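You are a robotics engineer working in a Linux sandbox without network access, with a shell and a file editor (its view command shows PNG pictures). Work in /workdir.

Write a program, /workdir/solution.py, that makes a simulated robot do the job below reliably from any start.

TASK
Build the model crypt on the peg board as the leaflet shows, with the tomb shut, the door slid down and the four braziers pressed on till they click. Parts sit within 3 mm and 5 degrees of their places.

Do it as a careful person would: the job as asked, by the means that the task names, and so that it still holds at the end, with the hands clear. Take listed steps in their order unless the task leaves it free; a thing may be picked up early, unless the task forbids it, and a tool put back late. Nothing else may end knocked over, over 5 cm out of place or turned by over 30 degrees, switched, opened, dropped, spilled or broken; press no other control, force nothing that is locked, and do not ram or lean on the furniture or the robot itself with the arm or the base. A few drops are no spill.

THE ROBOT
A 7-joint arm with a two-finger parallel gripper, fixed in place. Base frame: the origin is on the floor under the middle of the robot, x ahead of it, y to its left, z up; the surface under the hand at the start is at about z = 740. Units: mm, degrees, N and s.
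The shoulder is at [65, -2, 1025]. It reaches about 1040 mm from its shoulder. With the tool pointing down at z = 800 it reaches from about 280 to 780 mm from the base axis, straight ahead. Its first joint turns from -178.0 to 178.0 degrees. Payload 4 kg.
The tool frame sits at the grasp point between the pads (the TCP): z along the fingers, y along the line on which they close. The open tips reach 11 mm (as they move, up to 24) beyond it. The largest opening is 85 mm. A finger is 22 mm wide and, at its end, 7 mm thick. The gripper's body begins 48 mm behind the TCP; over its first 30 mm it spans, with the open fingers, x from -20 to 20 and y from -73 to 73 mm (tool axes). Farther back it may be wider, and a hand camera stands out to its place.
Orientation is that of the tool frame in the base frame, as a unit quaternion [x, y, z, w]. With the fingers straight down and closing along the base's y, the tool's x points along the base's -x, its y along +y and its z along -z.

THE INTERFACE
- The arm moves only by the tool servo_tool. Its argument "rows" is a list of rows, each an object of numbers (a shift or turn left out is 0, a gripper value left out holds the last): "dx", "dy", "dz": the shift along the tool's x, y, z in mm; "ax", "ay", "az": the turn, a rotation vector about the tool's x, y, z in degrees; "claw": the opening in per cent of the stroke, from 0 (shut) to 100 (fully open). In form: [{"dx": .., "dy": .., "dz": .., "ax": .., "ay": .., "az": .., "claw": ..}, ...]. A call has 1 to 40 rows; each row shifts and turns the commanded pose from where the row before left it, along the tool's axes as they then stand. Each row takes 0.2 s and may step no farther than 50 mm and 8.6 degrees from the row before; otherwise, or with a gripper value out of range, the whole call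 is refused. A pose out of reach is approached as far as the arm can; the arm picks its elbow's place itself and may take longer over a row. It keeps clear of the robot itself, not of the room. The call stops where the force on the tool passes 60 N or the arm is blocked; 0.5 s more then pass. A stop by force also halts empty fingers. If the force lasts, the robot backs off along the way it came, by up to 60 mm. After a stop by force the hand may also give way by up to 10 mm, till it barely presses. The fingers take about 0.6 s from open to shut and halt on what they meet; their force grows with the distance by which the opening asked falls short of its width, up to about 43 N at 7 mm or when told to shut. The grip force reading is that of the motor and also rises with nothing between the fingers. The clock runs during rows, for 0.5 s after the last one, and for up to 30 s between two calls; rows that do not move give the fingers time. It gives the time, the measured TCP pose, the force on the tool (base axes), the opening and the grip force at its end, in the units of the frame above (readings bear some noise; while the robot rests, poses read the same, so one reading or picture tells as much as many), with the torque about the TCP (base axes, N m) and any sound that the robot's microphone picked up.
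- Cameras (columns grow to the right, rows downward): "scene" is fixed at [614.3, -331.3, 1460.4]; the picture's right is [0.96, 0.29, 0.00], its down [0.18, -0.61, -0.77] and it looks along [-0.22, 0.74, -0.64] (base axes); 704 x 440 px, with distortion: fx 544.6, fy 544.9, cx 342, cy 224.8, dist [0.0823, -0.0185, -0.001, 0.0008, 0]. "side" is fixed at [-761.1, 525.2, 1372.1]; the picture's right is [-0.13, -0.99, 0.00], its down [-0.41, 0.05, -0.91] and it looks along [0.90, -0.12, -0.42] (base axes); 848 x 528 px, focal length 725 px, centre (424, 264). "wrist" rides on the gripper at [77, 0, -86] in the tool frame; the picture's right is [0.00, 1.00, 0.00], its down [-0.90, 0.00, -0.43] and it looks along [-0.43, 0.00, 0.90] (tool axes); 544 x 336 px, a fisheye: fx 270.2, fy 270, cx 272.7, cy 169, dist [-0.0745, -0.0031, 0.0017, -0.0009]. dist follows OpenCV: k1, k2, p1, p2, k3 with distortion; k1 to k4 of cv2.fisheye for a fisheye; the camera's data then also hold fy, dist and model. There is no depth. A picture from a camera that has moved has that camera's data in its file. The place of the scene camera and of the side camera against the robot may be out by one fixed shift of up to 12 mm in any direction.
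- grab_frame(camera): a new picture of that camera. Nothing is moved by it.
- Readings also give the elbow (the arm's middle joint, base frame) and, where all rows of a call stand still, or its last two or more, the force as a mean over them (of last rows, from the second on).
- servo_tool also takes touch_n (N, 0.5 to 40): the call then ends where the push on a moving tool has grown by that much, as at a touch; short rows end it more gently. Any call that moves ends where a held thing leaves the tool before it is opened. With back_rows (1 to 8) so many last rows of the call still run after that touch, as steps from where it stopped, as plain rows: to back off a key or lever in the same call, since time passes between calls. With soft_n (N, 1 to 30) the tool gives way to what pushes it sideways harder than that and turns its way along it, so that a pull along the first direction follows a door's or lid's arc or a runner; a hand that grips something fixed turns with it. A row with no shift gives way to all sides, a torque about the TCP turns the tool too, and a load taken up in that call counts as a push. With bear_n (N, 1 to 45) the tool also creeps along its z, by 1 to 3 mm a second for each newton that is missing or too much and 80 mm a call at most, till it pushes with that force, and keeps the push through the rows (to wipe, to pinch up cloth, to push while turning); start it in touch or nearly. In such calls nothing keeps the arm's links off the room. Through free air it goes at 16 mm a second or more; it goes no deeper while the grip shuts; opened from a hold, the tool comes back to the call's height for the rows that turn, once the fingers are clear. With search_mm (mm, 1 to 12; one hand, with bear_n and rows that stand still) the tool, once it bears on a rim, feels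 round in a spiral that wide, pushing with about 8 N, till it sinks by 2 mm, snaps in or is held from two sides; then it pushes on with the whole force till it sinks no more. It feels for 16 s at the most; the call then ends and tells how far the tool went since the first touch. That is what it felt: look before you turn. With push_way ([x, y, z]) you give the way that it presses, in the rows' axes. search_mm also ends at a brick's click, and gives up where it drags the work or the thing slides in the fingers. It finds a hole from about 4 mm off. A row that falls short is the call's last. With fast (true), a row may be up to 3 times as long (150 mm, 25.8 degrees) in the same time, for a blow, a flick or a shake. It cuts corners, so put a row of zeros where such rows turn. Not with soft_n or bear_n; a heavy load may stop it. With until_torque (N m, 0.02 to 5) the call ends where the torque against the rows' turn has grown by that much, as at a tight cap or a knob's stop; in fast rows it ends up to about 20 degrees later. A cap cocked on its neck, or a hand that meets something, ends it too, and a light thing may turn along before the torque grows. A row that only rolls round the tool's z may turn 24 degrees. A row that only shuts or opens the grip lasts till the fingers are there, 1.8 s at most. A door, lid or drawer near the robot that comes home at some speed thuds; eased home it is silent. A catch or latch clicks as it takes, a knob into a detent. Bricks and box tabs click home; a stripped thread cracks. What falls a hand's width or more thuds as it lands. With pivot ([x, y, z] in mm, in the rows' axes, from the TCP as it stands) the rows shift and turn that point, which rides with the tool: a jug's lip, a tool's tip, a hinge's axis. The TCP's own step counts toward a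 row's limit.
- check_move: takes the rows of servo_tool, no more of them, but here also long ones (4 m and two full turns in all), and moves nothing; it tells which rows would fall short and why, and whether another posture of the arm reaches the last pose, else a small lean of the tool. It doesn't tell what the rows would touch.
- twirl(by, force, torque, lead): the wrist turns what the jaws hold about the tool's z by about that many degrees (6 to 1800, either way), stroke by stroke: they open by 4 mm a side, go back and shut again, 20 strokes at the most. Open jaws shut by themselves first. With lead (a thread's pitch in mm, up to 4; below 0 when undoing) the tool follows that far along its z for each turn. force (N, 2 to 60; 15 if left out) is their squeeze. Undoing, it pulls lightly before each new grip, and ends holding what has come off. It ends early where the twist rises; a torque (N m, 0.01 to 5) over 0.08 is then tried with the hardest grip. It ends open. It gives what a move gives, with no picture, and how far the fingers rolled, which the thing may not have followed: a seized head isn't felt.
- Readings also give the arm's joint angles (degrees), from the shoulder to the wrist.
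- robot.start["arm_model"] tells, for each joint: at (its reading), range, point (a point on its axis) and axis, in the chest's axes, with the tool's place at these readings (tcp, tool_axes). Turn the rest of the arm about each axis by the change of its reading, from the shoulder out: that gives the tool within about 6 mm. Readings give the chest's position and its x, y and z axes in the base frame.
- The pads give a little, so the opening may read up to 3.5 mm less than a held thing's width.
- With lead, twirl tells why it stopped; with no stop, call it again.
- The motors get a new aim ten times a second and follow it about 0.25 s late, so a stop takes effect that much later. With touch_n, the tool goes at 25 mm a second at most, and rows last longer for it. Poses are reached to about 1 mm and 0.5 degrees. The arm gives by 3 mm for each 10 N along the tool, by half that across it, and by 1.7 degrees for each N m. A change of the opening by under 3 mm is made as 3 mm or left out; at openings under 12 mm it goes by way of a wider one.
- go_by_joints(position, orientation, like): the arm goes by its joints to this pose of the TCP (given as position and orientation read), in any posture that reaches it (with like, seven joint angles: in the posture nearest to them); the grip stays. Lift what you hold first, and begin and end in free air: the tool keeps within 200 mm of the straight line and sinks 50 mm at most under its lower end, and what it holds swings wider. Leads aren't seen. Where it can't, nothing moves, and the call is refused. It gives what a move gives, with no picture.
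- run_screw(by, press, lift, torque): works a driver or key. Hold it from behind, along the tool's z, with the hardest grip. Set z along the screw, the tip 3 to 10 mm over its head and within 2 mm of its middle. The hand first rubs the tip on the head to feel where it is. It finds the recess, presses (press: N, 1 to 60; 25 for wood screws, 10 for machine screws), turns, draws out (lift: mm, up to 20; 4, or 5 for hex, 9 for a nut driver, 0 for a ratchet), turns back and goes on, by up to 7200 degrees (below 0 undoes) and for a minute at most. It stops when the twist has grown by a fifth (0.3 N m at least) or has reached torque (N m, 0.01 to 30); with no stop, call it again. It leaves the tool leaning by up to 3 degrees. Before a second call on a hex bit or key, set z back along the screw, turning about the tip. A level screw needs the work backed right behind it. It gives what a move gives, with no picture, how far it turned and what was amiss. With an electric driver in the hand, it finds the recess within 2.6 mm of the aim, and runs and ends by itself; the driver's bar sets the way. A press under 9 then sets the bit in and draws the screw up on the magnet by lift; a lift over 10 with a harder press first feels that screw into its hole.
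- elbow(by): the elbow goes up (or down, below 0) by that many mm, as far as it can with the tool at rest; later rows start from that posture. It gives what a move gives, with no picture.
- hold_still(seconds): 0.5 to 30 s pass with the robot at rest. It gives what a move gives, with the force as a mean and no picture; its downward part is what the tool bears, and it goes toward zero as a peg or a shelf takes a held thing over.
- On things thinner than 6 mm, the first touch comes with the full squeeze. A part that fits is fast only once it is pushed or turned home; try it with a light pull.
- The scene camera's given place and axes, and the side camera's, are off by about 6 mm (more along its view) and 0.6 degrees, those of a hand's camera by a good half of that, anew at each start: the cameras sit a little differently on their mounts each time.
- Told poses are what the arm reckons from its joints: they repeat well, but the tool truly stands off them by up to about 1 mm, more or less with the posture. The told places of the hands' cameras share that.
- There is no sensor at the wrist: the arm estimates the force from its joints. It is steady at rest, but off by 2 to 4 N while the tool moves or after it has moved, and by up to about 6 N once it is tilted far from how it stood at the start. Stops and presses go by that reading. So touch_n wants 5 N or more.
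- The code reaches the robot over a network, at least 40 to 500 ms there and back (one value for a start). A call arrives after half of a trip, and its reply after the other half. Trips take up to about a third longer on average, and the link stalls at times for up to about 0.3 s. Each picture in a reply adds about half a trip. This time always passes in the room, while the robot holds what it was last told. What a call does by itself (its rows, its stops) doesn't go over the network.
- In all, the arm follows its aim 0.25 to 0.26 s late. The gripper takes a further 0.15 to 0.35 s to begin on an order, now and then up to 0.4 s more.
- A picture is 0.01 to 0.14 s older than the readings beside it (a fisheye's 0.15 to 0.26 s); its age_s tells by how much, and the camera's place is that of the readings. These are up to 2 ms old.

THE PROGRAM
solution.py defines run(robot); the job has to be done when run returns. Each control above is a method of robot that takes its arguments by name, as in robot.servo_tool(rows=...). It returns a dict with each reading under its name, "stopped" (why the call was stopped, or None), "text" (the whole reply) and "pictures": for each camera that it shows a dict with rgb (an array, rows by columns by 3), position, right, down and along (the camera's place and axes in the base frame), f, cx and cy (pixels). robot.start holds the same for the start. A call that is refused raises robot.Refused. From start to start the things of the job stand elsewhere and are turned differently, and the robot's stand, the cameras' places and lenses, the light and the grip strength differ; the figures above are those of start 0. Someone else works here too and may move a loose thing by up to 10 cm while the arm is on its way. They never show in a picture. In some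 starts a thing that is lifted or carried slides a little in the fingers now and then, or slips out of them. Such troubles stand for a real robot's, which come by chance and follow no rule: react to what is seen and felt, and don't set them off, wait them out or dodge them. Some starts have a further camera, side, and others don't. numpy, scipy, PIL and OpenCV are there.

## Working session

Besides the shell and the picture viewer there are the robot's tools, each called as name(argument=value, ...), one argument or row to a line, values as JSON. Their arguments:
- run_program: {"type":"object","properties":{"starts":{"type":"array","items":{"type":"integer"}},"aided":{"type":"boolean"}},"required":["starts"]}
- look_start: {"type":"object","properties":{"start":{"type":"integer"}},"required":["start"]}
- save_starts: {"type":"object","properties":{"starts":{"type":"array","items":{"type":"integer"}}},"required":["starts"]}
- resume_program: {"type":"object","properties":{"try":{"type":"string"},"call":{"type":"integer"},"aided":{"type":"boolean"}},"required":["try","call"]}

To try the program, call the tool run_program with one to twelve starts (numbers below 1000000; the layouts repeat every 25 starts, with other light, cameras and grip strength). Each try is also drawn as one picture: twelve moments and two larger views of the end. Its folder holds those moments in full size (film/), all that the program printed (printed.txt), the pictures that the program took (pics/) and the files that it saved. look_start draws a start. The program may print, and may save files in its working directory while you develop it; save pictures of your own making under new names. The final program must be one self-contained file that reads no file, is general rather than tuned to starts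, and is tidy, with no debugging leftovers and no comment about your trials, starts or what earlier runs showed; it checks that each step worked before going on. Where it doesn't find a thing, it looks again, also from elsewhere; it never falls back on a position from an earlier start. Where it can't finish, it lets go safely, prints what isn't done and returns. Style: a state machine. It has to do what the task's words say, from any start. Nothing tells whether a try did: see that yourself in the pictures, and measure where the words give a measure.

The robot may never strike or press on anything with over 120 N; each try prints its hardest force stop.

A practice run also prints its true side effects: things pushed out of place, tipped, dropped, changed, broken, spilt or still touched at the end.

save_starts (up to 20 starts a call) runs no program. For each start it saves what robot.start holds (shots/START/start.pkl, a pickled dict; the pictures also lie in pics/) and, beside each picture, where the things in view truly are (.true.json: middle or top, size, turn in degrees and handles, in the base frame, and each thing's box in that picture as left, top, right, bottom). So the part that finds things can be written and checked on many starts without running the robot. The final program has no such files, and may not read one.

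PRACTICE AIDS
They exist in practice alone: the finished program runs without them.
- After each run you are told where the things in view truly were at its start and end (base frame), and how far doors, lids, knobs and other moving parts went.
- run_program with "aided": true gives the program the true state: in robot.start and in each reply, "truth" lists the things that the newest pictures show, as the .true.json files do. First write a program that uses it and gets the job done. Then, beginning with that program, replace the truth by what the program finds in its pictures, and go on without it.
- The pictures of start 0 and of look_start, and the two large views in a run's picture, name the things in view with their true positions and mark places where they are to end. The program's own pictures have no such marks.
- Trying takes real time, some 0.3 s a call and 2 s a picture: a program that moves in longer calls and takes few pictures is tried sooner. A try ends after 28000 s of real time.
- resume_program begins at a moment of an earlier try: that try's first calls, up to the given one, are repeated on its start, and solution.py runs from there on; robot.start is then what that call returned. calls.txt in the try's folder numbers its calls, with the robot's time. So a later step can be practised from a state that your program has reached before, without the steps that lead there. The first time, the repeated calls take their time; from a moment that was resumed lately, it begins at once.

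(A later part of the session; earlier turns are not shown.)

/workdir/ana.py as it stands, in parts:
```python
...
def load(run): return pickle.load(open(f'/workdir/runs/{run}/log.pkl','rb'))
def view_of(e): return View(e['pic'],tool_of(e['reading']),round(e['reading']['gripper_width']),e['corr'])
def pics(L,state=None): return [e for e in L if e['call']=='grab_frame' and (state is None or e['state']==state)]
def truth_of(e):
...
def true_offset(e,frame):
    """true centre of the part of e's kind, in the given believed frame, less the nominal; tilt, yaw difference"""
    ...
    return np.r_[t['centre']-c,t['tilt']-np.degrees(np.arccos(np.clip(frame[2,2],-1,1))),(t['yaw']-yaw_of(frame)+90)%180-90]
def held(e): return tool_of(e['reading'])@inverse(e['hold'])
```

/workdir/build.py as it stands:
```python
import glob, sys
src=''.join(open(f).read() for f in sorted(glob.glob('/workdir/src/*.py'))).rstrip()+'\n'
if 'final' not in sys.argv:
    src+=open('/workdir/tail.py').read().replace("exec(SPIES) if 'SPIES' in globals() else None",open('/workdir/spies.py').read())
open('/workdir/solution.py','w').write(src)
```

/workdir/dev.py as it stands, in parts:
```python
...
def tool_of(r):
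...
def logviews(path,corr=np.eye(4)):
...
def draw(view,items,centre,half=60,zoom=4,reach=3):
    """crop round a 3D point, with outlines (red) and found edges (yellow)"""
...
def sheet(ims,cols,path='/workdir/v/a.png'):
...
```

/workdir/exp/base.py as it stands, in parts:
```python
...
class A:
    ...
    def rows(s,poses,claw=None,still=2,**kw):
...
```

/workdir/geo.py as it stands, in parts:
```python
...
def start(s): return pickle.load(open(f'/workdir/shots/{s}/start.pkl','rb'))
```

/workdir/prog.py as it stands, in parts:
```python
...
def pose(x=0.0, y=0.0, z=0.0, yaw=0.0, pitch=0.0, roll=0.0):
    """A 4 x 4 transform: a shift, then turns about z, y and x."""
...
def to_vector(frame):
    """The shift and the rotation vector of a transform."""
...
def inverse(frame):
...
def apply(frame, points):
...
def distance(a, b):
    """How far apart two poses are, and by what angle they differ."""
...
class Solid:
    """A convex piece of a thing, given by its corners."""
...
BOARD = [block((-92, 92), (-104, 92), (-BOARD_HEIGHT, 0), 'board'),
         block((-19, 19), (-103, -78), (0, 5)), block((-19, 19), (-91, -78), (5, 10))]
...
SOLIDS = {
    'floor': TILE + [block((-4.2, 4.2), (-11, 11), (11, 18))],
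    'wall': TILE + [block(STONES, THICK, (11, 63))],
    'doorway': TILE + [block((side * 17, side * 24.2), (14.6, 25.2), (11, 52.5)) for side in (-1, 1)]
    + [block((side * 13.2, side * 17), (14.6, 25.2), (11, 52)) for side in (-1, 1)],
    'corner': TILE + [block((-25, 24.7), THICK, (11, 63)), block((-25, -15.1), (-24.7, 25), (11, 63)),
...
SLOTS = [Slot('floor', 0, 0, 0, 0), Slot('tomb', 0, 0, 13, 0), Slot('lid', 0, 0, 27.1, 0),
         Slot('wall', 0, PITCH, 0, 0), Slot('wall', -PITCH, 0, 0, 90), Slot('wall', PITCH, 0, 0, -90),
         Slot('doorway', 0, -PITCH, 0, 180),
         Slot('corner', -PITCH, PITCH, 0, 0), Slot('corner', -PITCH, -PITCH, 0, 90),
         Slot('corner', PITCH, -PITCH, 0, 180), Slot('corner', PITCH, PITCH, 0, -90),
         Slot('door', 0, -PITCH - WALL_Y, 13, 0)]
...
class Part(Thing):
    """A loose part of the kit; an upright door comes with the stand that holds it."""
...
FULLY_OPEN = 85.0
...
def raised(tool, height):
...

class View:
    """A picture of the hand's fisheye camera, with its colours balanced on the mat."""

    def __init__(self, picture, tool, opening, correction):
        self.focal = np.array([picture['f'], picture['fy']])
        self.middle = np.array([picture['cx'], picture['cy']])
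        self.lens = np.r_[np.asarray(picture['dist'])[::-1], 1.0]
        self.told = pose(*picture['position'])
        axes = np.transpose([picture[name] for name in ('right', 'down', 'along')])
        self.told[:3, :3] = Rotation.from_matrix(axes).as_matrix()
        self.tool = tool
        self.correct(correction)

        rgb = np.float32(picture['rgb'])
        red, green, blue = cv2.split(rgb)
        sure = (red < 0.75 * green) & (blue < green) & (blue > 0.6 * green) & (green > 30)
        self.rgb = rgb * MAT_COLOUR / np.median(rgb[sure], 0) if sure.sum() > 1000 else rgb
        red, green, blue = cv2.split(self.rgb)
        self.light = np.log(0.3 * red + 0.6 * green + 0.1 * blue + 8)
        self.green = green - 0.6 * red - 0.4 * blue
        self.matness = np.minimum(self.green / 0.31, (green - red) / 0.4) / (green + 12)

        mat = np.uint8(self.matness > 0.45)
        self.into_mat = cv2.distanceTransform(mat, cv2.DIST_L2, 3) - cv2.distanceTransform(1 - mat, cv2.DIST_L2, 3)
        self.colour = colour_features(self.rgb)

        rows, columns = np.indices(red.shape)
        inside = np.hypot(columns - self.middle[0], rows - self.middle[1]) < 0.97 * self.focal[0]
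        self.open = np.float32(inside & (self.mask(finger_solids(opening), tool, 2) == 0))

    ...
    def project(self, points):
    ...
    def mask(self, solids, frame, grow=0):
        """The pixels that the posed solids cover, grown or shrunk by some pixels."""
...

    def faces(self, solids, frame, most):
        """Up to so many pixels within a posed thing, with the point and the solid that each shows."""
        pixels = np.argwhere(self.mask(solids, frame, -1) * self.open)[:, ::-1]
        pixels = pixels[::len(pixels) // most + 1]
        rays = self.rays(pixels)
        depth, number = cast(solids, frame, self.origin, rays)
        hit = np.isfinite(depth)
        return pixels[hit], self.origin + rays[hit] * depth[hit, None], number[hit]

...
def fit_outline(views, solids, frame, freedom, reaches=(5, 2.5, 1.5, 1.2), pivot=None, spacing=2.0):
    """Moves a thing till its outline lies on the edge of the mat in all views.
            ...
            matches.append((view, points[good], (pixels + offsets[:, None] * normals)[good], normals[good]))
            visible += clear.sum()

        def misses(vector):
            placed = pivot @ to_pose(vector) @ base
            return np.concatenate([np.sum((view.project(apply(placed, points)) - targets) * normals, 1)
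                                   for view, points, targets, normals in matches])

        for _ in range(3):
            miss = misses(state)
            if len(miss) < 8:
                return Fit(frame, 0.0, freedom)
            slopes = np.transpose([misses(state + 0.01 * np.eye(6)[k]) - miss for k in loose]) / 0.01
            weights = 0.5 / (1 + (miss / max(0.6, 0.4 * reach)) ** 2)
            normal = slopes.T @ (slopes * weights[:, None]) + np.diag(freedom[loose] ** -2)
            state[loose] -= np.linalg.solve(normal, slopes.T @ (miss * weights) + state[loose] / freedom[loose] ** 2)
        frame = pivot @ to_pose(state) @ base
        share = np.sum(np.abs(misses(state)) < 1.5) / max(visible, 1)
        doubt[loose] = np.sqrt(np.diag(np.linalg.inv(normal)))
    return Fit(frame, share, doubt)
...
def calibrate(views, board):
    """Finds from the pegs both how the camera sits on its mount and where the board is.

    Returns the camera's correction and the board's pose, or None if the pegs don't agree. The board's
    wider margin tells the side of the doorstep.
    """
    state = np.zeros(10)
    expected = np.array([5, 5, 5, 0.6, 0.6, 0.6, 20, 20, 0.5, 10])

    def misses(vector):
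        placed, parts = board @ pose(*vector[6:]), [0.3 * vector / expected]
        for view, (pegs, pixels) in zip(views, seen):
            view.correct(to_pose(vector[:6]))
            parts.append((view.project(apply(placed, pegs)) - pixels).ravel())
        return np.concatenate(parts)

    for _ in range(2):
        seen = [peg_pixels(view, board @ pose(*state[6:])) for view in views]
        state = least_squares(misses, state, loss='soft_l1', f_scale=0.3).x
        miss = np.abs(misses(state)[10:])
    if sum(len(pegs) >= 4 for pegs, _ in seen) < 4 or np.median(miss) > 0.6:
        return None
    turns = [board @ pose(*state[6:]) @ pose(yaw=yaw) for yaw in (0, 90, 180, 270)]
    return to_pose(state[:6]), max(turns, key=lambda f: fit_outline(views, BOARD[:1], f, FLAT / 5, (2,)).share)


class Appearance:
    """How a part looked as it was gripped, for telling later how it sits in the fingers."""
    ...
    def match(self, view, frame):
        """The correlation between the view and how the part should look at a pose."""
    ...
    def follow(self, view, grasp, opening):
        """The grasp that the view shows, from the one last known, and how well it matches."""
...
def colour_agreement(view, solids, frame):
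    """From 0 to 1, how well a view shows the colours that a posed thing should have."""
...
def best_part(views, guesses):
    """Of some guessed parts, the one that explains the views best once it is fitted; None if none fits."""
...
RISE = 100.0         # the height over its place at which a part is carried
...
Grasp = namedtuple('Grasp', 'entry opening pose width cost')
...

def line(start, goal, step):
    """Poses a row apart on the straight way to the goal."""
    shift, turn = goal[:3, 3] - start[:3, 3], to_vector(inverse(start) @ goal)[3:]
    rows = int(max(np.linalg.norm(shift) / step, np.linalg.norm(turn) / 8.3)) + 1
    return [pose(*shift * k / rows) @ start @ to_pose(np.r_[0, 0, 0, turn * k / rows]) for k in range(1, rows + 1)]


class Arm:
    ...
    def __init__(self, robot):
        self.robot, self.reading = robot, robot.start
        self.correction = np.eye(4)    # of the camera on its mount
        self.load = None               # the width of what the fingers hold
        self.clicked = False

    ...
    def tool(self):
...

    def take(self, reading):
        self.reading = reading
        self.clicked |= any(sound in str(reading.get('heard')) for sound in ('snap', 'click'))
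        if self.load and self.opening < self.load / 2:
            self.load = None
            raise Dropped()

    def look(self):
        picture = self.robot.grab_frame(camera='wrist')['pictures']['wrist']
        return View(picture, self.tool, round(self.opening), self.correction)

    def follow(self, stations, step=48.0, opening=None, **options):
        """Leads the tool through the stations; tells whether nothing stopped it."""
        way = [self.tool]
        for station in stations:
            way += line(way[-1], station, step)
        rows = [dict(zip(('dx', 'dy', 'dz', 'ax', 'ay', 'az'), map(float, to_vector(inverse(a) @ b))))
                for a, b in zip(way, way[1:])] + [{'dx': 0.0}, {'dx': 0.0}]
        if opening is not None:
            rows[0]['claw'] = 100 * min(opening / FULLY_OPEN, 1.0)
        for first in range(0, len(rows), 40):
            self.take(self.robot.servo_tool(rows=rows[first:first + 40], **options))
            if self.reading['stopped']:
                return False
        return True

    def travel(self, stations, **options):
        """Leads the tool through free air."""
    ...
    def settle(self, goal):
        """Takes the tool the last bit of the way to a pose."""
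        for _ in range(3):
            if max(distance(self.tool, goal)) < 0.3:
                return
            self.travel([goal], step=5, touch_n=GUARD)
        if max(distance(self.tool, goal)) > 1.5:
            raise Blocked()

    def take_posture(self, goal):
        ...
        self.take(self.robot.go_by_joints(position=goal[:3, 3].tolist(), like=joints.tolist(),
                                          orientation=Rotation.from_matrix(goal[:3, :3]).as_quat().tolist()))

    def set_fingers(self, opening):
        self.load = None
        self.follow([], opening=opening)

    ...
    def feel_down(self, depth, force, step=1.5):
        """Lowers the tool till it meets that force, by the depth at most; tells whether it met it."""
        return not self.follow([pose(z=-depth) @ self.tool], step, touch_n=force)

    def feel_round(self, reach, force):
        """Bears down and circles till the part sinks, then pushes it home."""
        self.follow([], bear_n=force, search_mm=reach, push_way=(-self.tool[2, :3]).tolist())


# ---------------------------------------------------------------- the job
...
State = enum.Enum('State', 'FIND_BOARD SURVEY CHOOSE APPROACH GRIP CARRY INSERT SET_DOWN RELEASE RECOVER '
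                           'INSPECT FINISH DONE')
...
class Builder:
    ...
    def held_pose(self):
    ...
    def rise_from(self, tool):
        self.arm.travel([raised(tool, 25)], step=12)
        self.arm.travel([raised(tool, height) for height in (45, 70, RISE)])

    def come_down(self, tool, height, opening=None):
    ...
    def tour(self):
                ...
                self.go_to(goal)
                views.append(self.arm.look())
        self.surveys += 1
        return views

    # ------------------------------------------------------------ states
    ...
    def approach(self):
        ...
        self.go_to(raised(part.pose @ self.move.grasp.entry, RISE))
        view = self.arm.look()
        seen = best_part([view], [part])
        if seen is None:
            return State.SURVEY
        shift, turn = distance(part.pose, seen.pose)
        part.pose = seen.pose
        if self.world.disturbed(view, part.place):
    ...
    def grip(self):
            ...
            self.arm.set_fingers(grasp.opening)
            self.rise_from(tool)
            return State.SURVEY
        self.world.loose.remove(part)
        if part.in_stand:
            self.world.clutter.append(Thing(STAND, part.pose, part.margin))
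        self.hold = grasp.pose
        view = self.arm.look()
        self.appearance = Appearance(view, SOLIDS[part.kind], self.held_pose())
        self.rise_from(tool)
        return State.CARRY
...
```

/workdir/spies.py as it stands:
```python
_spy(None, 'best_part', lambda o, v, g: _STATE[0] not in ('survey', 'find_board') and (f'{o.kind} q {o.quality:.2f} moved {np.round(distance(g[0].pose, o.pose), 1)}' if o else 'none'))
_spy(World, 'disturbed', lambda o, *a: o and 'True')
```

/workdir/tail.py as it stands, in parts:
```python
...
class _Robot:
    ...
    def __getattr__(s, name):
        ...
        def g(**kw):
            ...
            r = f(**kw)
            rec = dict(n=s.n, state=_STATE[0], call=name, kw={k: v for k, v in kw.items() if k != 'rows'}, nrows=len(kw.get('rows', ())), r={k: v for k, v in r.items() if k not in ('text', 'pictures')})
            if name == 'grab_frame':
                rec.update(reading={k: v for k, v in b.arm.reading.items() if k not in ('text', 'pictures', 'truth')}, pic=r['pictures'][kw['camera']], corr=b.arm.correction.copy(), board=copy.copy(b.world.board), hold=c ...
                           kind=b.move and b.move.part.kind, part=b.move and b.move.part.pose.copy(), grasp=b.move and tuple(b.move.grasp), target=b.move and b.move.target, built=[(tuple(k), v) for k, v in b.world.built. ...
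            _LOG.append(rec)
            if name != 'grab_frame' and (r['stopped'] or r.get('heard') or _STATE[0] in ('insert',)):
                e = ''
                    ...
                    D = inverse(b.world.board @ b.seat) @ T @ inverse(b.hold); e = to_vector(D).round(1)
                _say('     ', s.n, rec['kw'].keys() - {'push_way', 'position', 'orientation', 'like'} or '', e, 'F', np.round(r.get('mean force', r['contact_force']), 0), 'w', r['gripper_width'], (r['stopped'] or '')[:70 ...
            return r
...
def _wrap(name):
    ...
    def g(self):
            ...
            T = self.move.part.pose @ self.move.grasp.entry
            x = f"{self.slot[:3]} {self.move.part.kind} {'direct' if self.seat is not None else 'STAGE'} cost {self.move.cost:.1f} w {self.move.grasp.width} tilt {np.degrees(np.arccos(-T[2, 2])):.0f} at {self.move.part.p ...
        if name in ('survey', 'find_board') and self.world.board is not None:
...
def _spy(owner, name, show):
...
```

```bash
cd /workdir && grep -E "^ +(39[5-9]|40[0-2]) " runs/013_start0/log.txt | cut -c1-200; python - <<'EOF'
from ana import *
L=load('013_start0'); ims=[]
for e in pics(L):
    if e['kind']=='brazier' and e['state'] in('approach','grip'):
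        v=view_of(e); F=e['part']
        if e['state']=='approach': F=best_part([v],[Part('brazier',F)]).pose
        ims.append(draw(v,[(SOLIDS['brazier'],F)],apply(F,[0,0,14]),26,3,2))
sheet(ims,6)
for e in L:
    if e.get('n') in (396,397,398): print(e['r'].get('heard'),e['r']['stopped'],e['r']['contact_force'],e['r']['position'])
EOF
```

```text
      395 {'touch_n'} [ 0.1 -0.3 10.9 -0.1 -0.1 -0.1] F [ 4. -1.  2.] w 18.0  
      396 {'touch_n'} [ 0.1 -0.   1.9  0.3 -0.2 -0.2] F [ 3. -0.  2.] w 18.0 stopped in row 11: the force on the tool changed by as much as was ask 
      397 {'touch_n'} [ 0.2  0.7  0.8  0.1 -0.7 -0.6] F [ 4. -2.  2.] w 18.0 stopped in row 11: the force on the tool changed by as much as was ask snap
None stopped in row 11: the force on the tool changed by as much as was asked; the commanded pose now lies on the row's line, as far along as the tool got [2.8, -0.3, 2.5] [366.1, 453.7, 849.4]
snap stopped in row 11: the force on the tool changed by as much as was asked; the commanded pose now lies on the row's line, as far along as the tool got [3.5, -1.6, 2.4] [366.2, 454.6, 848.2]Traceback (most recent call last):
  File "<stdin>", line 10, in <module>
KeyError: 'contact_force'
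```

View /workdir/v/a.png

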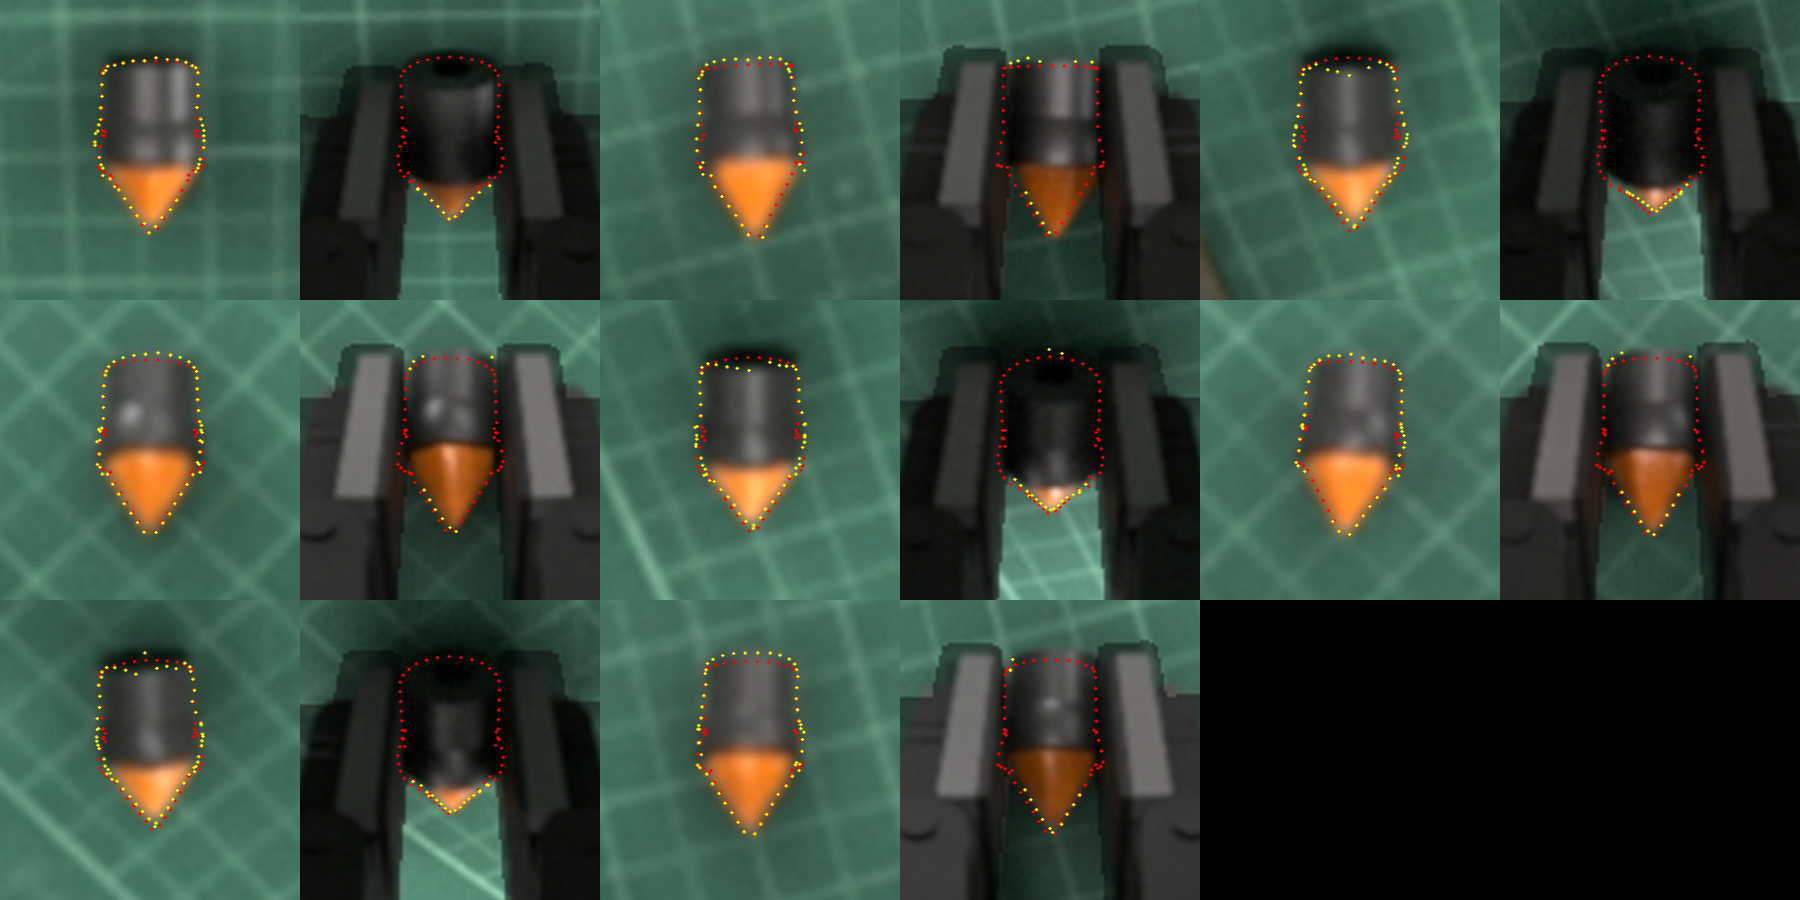

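```bash
cd /workdir && python - <<'EOF'
from ana import *
cal=pickle.load(open('/workdir/cal.pkl','rb'))
print([round(B[2,3]-754,2) for s,(C,B) in cal.items()])
L=load('013_start0'); ims=[]
def crypt_solids(e):
    return BOARD+[Solid(apply(F,s.corners),s.material) for sl,F in e['built'] for s in SOLIDS[sl[0]]]
ap=None
for e in pics(L):
    if e['state']=='grip':
        v=view_of(e); ap=Appearance(v,SOLIDS[e['kind']],held(e)); H=held(e)
        g=Grasp(*e['grasp']); T=v.tool; piv=pose(*H[:3,3],yaw=np.degrees(np.arctan2(T[1,1],T[0,1]))-90)
        f=fit_outline([v],SOLIDS[e['kind']],H,(1,0.3,0,0,0,0.3),(2,1.2),piv)
        print('\n',e['kind'][:5],'gripfit',to_vector(inverse(piv)@f.pose@inverse(H)@piv)[[0,1,5]].round(1),round(f.share,2),end=' | ')
    elif e['state'] in('carry','insert','release') and ap:
        v=view_of(e)
        if e['state']=='release' and e['reading']['gripper_width']>84:
            F=e['board']@e['seat'] if e['seat'] is not None else e['target']
            print('after m%.2f c%.2f'%(ap.match(v,F),colour_agreement(v,SOLIDS[e['kind']],F)),end=' '); continue
        G,c=ap.follow(v,e['hold'],e['grasp'][3]); D=to_vector(inverse(G)@e['hold'])
        px=np.linalg.norm(v.project(apply(v.tool@inverse(G),ap.points))-v.project(apply(held(e),ap.points)),axis=1).mean()
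        print(e['state'][:3],'%.2f/%.2f %.1fpx'%(ap.match(v,held(e)),c,px),end=' ')
        if e['state']=='carry' and e['seat'] is not None:
            v.open*=1-v.mask(SOLIDS[e['kind']],held(e),4); t=time.time()
            f=fit_outline([v],crypt_solids(e),e['board'],(1.5,1.5,0,0,0,.5),(3,1.5,1.2))
            print('board',to_vector(inverse(e['board'])@f.pose)[[0,1,5]].round(1),round(f.share,2),f.doubt[[0,1]].round(2),end=' ')
EOF
```

```text
[np.float64(0.47), np.float64(1.01), np.float64(0.8), np.float64(0.37), np.float64(-0.56), np.float64(-0.06), np.float64(-0.59), np.float64(0.87)]

 floor gripfit [ 0.6  0.1 -0.1] 0.79 | car 0.90/0.91 0.4px board [-0.3  0.1 -0.1] 0.92 [0.13 0.13] ins 0.92/0.93 0.5px rel 0.90/0.93 0.9px after m0.74 c0.82 
 tomb gripfit [ 1.1  0.2 -0.1] 0.89 | car 0.91/0.91 0.6px board [-0.  -0.2 -0.1] 1.0 [0.13 0.13] ins 0.89/0.92 0.9px rel 0.90/0.92 0.5px after m0.78 c0.75 
 lid gripfit [ 0.   0.3 -0.1] 0.97 | car 0.91/0.92 0.9px board [ 0.  -0.  -0.1] 1.0 [0.14 0.14] ins 0.90/0.91 0.6px rel 0.88/0.89 0.5px after m0.75 c0.79 
 wall gripfit [-0.   0.2 -0.1] 0.84 | car 0.77/0.83 1.1px board [-0.4 -0.1 -0. ] 0.93 [0.15 0.15] ins 0.76/0.83 1.2px rel 0.74/0.82 1.3px after m0.57 c0.81 
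 wall gripfit [ 0.3  0.  -0. ] 0.77 | car 0.66/0.91 2.3px board [-0.1 -0.2 -0.1] 0.99 [0.15 0.15] ins 0.70/0.88 1.8px rel 0.68/0.86 1.7px after m0.68 c0.78 
 wall gripfit [ 1.3  0.5 -0.1] 0.8 | car 0.76/0.85 1.3px board [-0.1 -0.  -0. ] 0.99 [0.15 0.14] ins 0.85/0.87 0.5px rel 0.81/0.86 0.8px after m0.66 c0.78 
 doorw gripfit [-0.4  0.3  0.1] 0.91 | car 0.70/0.84 1.4px board [ 0.3  0.2 -0.1] 0.96 [0.18 0.18] ins 0.71/0.79 1.1px rel 0.72/0.80 1.1px after m0.48 c0.78 
 corne gripfit [ 0.4  0.4 -0.1] 0.94 | car 0.79/0.81 0.7px board [-0.2  0.2 -0.1] 0.97 [0.16 0.17] ins 0.83/0.85 0.4px rel 0.82/0.85 0.6px after m0.62 c0.76 
 corne gripfit [ 0.3  0.5 -0.2] 0.77 | car 0.68/0.77 1.5px board [ 0.3 -0.2 -0.1] 0.91 [0.17 0.17] ins 0.58/0.63 1.0px rel 0.55/0.62 1.2px after m0.63 c0.72 
 corne gripfit [1.  0.3 0. ] 0.88 | car 0.89/0.90 0.4px board [-0.3 -0.  -0.2] 0.84 [0.16 0.16] ins 0.70/0.75 1.0px rel 0.66/0.71 1.1px after m0.54 c0.67 
 corne gripfit [-0.2  0.3  0.1] 0.67 | car 0.78/0.86 1.3px board [ 0.2 -0.2 -0. ] 0.93 [0.16 0.17] ins 0.77/0.86 1.2px rel 0.73/0.82 1.1px after m0.65 c0.85 
 door gripfit [ 0. -0.  0.] 0.0 | car 0.64/0.69 0.9px board [-0.5 -0.3 -0.1] 0.92 [0.13 0.13] ins 0.10/0.71 2.6px rel -0.04/0.72 2.8px after m-0.20 c0.87 
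 brazi gripfit [0.4 0.1 0. ] 0.57 | car 0.77/0.79 1.0px rel 0.26/0.78 7.0px after m0.16 c0.48 
 brazi gripfit [-0.5 -0.  -0. ] 0.7 | car 0.43/0.62 2.4px board [-0.3 -0.4 -0.3] 0.94 [0.25 0.38] ins 0.38/0.48 2.1px rel 0.15/0.55 3.3px after m0.13 c0.61 
 brazi gripfit [-0.2  0.1  0. ] 0.73 | car 0.75/0.79 0.7px rel 0.63/0.78 2.1px after m0.20 c0.58 
 brazi gripfit [-0.8  0.1  0. ] 0.55 | car 0.41/0.51 1.3px board [ 0.6 -0.3 -0.3] 0.73 [0.21 0.14] ins 0.41/0.48 1.1px rel 0.27/0.45 2.4px after m0.21 c0.39 
 brazi gripfit [-0.1 -0.  -0. ] 0.74 | car 0.52/0.60 1.6px rel 0.39/0.49 2.0px after m0.18 c0.48 
 brazi gripfit [-0.7  0.2  0.1] 0.6 | car 0.52/0.62 2.0px board [-2.8  0.5 -0.2] 0.86 [0.13 0.17] ins 0.53/0.60 1.5px rel 0.54/0.65 2.3px after m0.02 c0.56 
 brazi gripfit [-0.6  0.1  0. ] 0.73 | car 0.66/0.69 1.0px rel 0.71/0.71 0.0px after m0.24 c0.56 
 brazi gripfit [-0.6  0.2  0.1] 0.57 | car 0.51/0.60 2.2px board [-2.  -0.  -0.2] 0.67 [0.16 0.2 ] ins 0.48/0.61 2.8px rel 0.28/0.65 4.1px after m0.16 c0.60 
```

```bash
cd /workdir && python - <<'EOF'
from ana import *
L=load('013_start0'); ims=[]
def crypt_solids(e):
    return BOARD+[Solid(apply(F,s.corners),s.material) for sl,F in e['built'] for s in SOLIDS[sl[0]]]
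e=pics(L)[-1]
for t in truth_of(e):
    if 'brazier' in t['name'] or 'corner' in t['name']: print(t['name'][:12],t['centre'],t['yaw'],t['tilt'],t['foot_top_z'])
for e in pics(L):
    if e['kind']=='brazier' and e['seat'] is not None and e['state'] in('carry','insert'):
        v=view_of(e); S=e['board']@e['seat']
        print(e['state'],true_offset(e,held(e)).round(1),true_offset(e,S).round(1))
        if e['state']=='carry': ims.append(draw(v,[(crypt_solids(e),e['board']),(SOLIDS['brazier'],held(e))],apply(S,[0,0,20]),130,4,2))
        else: ims.append(draw(v,[(SOLIDS['brazier'],held(e))],apply(S,[0,0,10]),30,4,2))
sheet(ims[0::2]+ims[1::2],4)
EOF
```

```text
crypt corner [387.0, 279.0, 791.0] 136.0 0 [754.0, 828.0]
crypt corner [458.0, 354.0, 791.0] -135.0 0 [754.0, 828.0]
crypt corner [312.0, 350.0, 791.0] 46.0 0 [754.0, 828.0]
crypt corner [383.0, 426.0, 791.0] -42.0 0 [754.0, 828.0]
model brazie [382.0, 450.0, 836.0] 177.0 0 [821.0, 850.0]
model brazie [482.0, 355.0, 836.0] -61.0 0 [821.0, 850.0]
model brazie [387.0, 256.0, 836.0] -46.0 0 [821.0, 850.0]
carry [ -60.9  -87.8 -184.6   83.7  -65.5] [-61.  -87.4 -85.5  84.  -65.6]
insert [-61.4 -88.7 -87.   82.6 -65.8] [-61.  -87.4 -85.5  84.  -65.6]
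carry [-0.5  0.4  0.6  1.  11.5] [ -0.1   1.  100.5   1.   11.4]
insert [-0.4  0.4  0.6  0.3 11. ] [-0.1  1.   1.5  1.  10.4]
carry [ 0.7 -0.4  0.6  0.8 27.2] [  1.4  -0.3 100.5   1.   27.4]
insert [ 0.8 -1.3  0.1 -1.1 27.2] [-0.6  0.7  1.5  0.  27.4]
carry [ 1.2 -2.1  0.1  0.6 12.3] [  1.3  -1.9 100.5   1.   12.4]
insert [ 1.  -2.   0.2 -1.5 13.3] [ 1.3 -1.9  1.5  2.  12.4]
```

View /workdir/v/a.png

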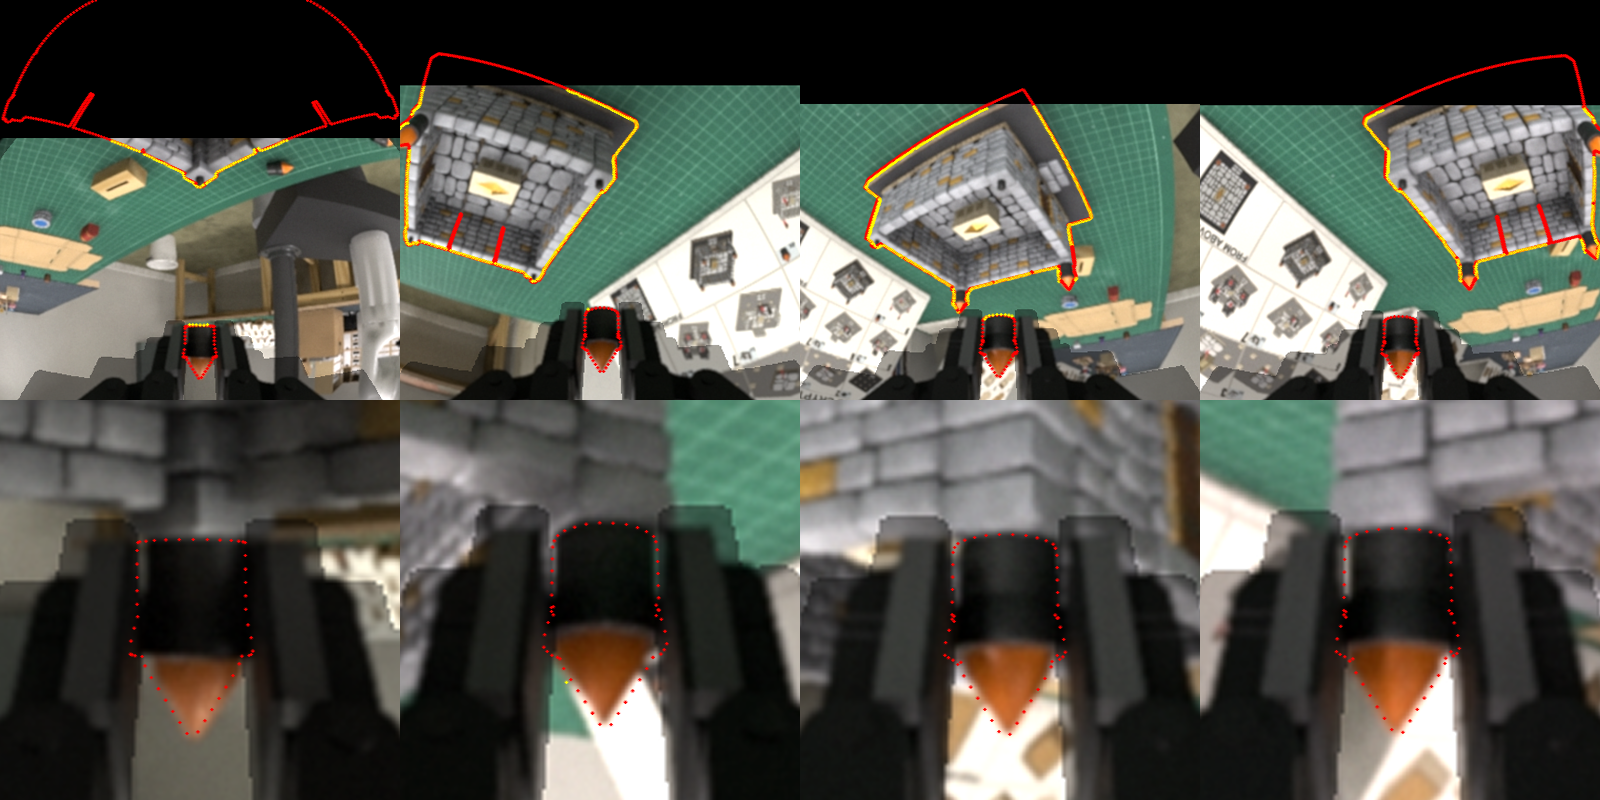

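```bash
cd /workdir && python - <<'EOF'
s=open('/workdir/src/20_view.py').read()
s=s.replace('''class View:
    """A picture of the hand's fisheye camera, with its colours balanced on the mat."""

    def __init__(self, picture, tool, opening, correction):
''','''def camera_pose(picture):
    frame = pose(*picture['position'])
    axes = np.transpose([picture[name] for name in ('right', 'down', 'along')])
    frame[:3, :3] = Rotation.from_matrix(axes).as_matrix()
    return frame


class View:
    """A picture of the hand's fisheye camera, with its colours balanced on the mat."""

    def __init__(self, picture, tool, opening, correction):
''')
s=s.replace('''        self.told = pose(*picture['position'])
        axes = np.transpose([picture[name] for name in ('right', 'down', 'along')])
        self.told[:3, :3] = Rotation.from_matrix(axes).as_matrix()
        self.tool = tool
''','''        self.told, self.tool = camera_pose(picture), tool
''')
s=s.replace('''    def faces(self''','''    def hide(self, solids, frame):
        """Leaves a posed thing out of the picture, like the fingers."""
        self.open = self.open * (1 - self.mask(solids, frame, 4))

    def faces(self''')
open('/workdir/src/20_view.py','w').write(s)

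s=open('/workdir/src/60_arm.py').read()
s=s.replace('''        self.correction = np.eye(4)    # of the camera on its mount
''','''        self.aim = self.tool           # the commanded pose, from which the rows count
        self.mount = inverse(self.tool) @ camera_pose(robot.start['pictures']['wrist'])
        self.correction = np.eye(4)    # of the camera on its mount
''')
s=s.replace('''    def take(self, reading):
        self.reading = reading
''','''    def take(self, reading, aim=None):
        """Notes a reply. The aim is drawn toward the measured pose, so that its errors don't add up."""
        self.reading = reading
        self.aim = self.tool if aim is None or reading['stopped'] else line(aim, self.tool, np.inf, 2)[0]
''')
s=s.replace('''def line(start, goal, step):
    """Poses a row apart on the straight way to the goal."""''','''def line(start, goal, step, least_rows=1):
    """Poses a row apart on the straight way to the goal."""''')
s=s.replace("rows = int(max(np.linalg.norm(shift) / step, np.linalg.norm(turn) / 8.3)) + 1","rows = max(int(max(np.linalg.norm(shift) / step, np.linalg.norm(turn) / 8.3)) + 1, least_rows)")
s=s.replace("return View(picture, self.tool, round(self.opening), self.correction)","return View(picture, camera_pose(picture) @ inverse(self.mount), round(self.opening), self.correction)")
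s=s.replace('''        way = [self.tool]
        for station in stations:
            way += line(way[-1], station, step)
''','''        way = [self.aim]
        for station in stations:
            way += line(way[-1], station, step)
        way += [way[-1]] * 2
''').replace("for a, b in zip(way, way[1:])] + [{'dx': 0.0}, {'dx': 0.0}]","for a, b in zip(way, way[1:])]")
s=s.replace("self.take(self.robot.servo_tool(rows=rows[first:first + 40], **options))","self.take(self.robot.servo_tool(rows=rows[first:first + 40], **options), way[min(first + 40, len(rows))])")
s=s.replace('''        for _ in range(3):
            if max(distance(self.tool, goal)) < 0.3:
                return
''','''        for _ in range(3):
            if max(distance(self.tool, goal)) < 0.8:
                return
''')
s=s.replace("if max(distance(self.tool, goal)) > 1.5:","if max(distance(self.tool, goal)) > 2:")
s=s.replace("[pose(z=-depth) @ self.tool]","[pose(z=-depth) @ self.aim]")
s=s.replace('''.tolist())


''','''.tolist())
        self.aim = self.tool


''') if False else s
s=s.replace('''push_way=(-self.tool[2, :3]).tolist())
''','''push_way=(-self.tool[2, :3]).tolist())
        self.aim = self.tool
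''')
open('/workdir/src/60_arm.py','w').write(s)

s=open('/workdir/src/70_job.py').read()
s=s.replace('''        self.arm.travel([raised(tool, 25)], step=12)
        self.arm.travel([raised(tool, height) for height in (45, 70, RISE)])
''','''        self.arm.travel([raised(tool, height) for height in (4, 12, 25, 45, 70, RISE)])
''')
s=s.replace('''        self.hold = grasp.pose
        view = self.arm.look()
        self.appearance = Appearance(view, SOLIDS[part.kind], self.held_pose())
''','''        view = self.arm.look()
        off = to_vector(inverse(tool) @ view.tool)
        self.hold = grasp.pose @ pose(off[0], 0, off[2], pitch=off[4])
        self.appearance = Appearance(view, SOLIDS[part.kind], view.tool @ inverse(self.hold))
''')
s=s.replace('''        self.rise_from(tool)
        return State.CARRY
''','''        self.rise_from(tool)
        self.arm.look()
        return State.CARRY
''')
s=s.replace('''        self.arm.look()
        return State.SET_DOWN if self.seat is None else State.INSERT
''','''        view = self.arm.look()
        hold, match = self.appearance.follow(view, self.hold, self.move.grasp.width)
        if match > 0.7 and match > self.appearance.match(view, view.tool @ inverse(self.hold)) + 0.25:
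            self.hold = hold
        return State.SET_DOWN if self.seat is None else State.INSERT
''')
s=s.replace('''        self.arm.look()
        self.rise_from(self.arm.tool)
        self.arm.set_fingers(FULLY_OPEN)
''','''        self.arm.look()
        self.rise_from(self.arm.aim)
        self.arm.set_fingers(FULLY_OPEN)
''')
open('/workdir/src/70_job.py','w').write(s)

s=open('/workdir/tail.py').read()
s=s.replace("rec.update(reading=","rec.update(mount=b.arm.mount, reading=")
s=s.replace("or _STATE[0] in ('insert',))","or (_STATE[0] in ('insert',) and 0))")
s=s.replace("(r['stopped'] or '')[:70]","(r['stopped'] or '').replace('stopped in row', 'r').replace('the force on the tool changed by as much as was asked', 'touch').replace('it sank and bears again, or is held from two sides', 'sank').split('; the commanded')[0][:110]")
s=s.replace("rec = dict(n=s.n,","rec = dict(aim=b.arm.aim.copy(), n=s.n,")
s=s.replace("{self.slot[:3]}","{SLOTS.index(self.slot)}")
open('/workdir/tail.py','w').write(s)
s=open('/workdir/ana.py').read()
s=s.replace("def view_of(e): return View(e['pic'],tool_of(e['reading']),","def tool_at(e): return camera_pose(e['pic'])@inverse(e['mount']) if 'mount' in e else tool_of(e['reading'])\ndef view_of(e): return View(e['pic'],tool_at(e),").replace("def held(e): return tool_of(e['reading'])@","def held(e): return tool_at(e)@")
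s+='''def crypt_solids(e):
    return BOARD+[Solid(apply(F,s.corners),s.material) for sl,F in e['built'] for s in SOLIDS[sl[0]]]
'''
open('/workdir/ana.py','w').write(s)
EOF
cat >> spies.py <<'EOF'
_spy(Appearance, 'follow', lambda o, s, v, g, w: (lambda m: o[1] - m > 0.2 and f'{m:.2f} -> {o[1]:.2f} {to_vector(inverse(o[0]) @ g).round(1)}')(s.match(v, v.tool @ inverse(g))))
EOF
python - <<'EOF'
from ana import *
import prog
src=open('/workdir/src/30_board.py').read()
cal=pickle.load(open('/workdir/cal.pkl','rb'))
for z in ('0.5','0.1','0.05'):
    exec(src.replace('20, 20, 0.5, 10',f'20, 20, {z}, 10'),prog.__dict__); o=[]
    for s,(C,B) in cal.items():
        V=[v for n,v in logviews(f'/workdir/runs/011_start{s}/log.pkl') if n in('survey','cal')]
        b=B.copy(); b[2,3]=754; o.append(round(prog.calibrate(V,b)[1][2,3]-754,2))
    print(z,np.array(o))
EOF
```

```text
0.5 [ 0.47  1.01  0.8   0.37 -0.56 -0.06 -0.59  0.87]
0.1 [ 0.1   0.48  0.3   0.06 -0.11 -0.01 -0.14  0.34]
0.05 [ 0.02  0.06  0.04  0.01 -0.02 -0.   -0.03  0.04]
```

```bash
cd /workdir && sed -i 's/20, 20, 0.5, 10/20, 20, 0.1, 10/' src/30_board.py && python build.py && python -c "import solution"
```

```text
(no output)
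```

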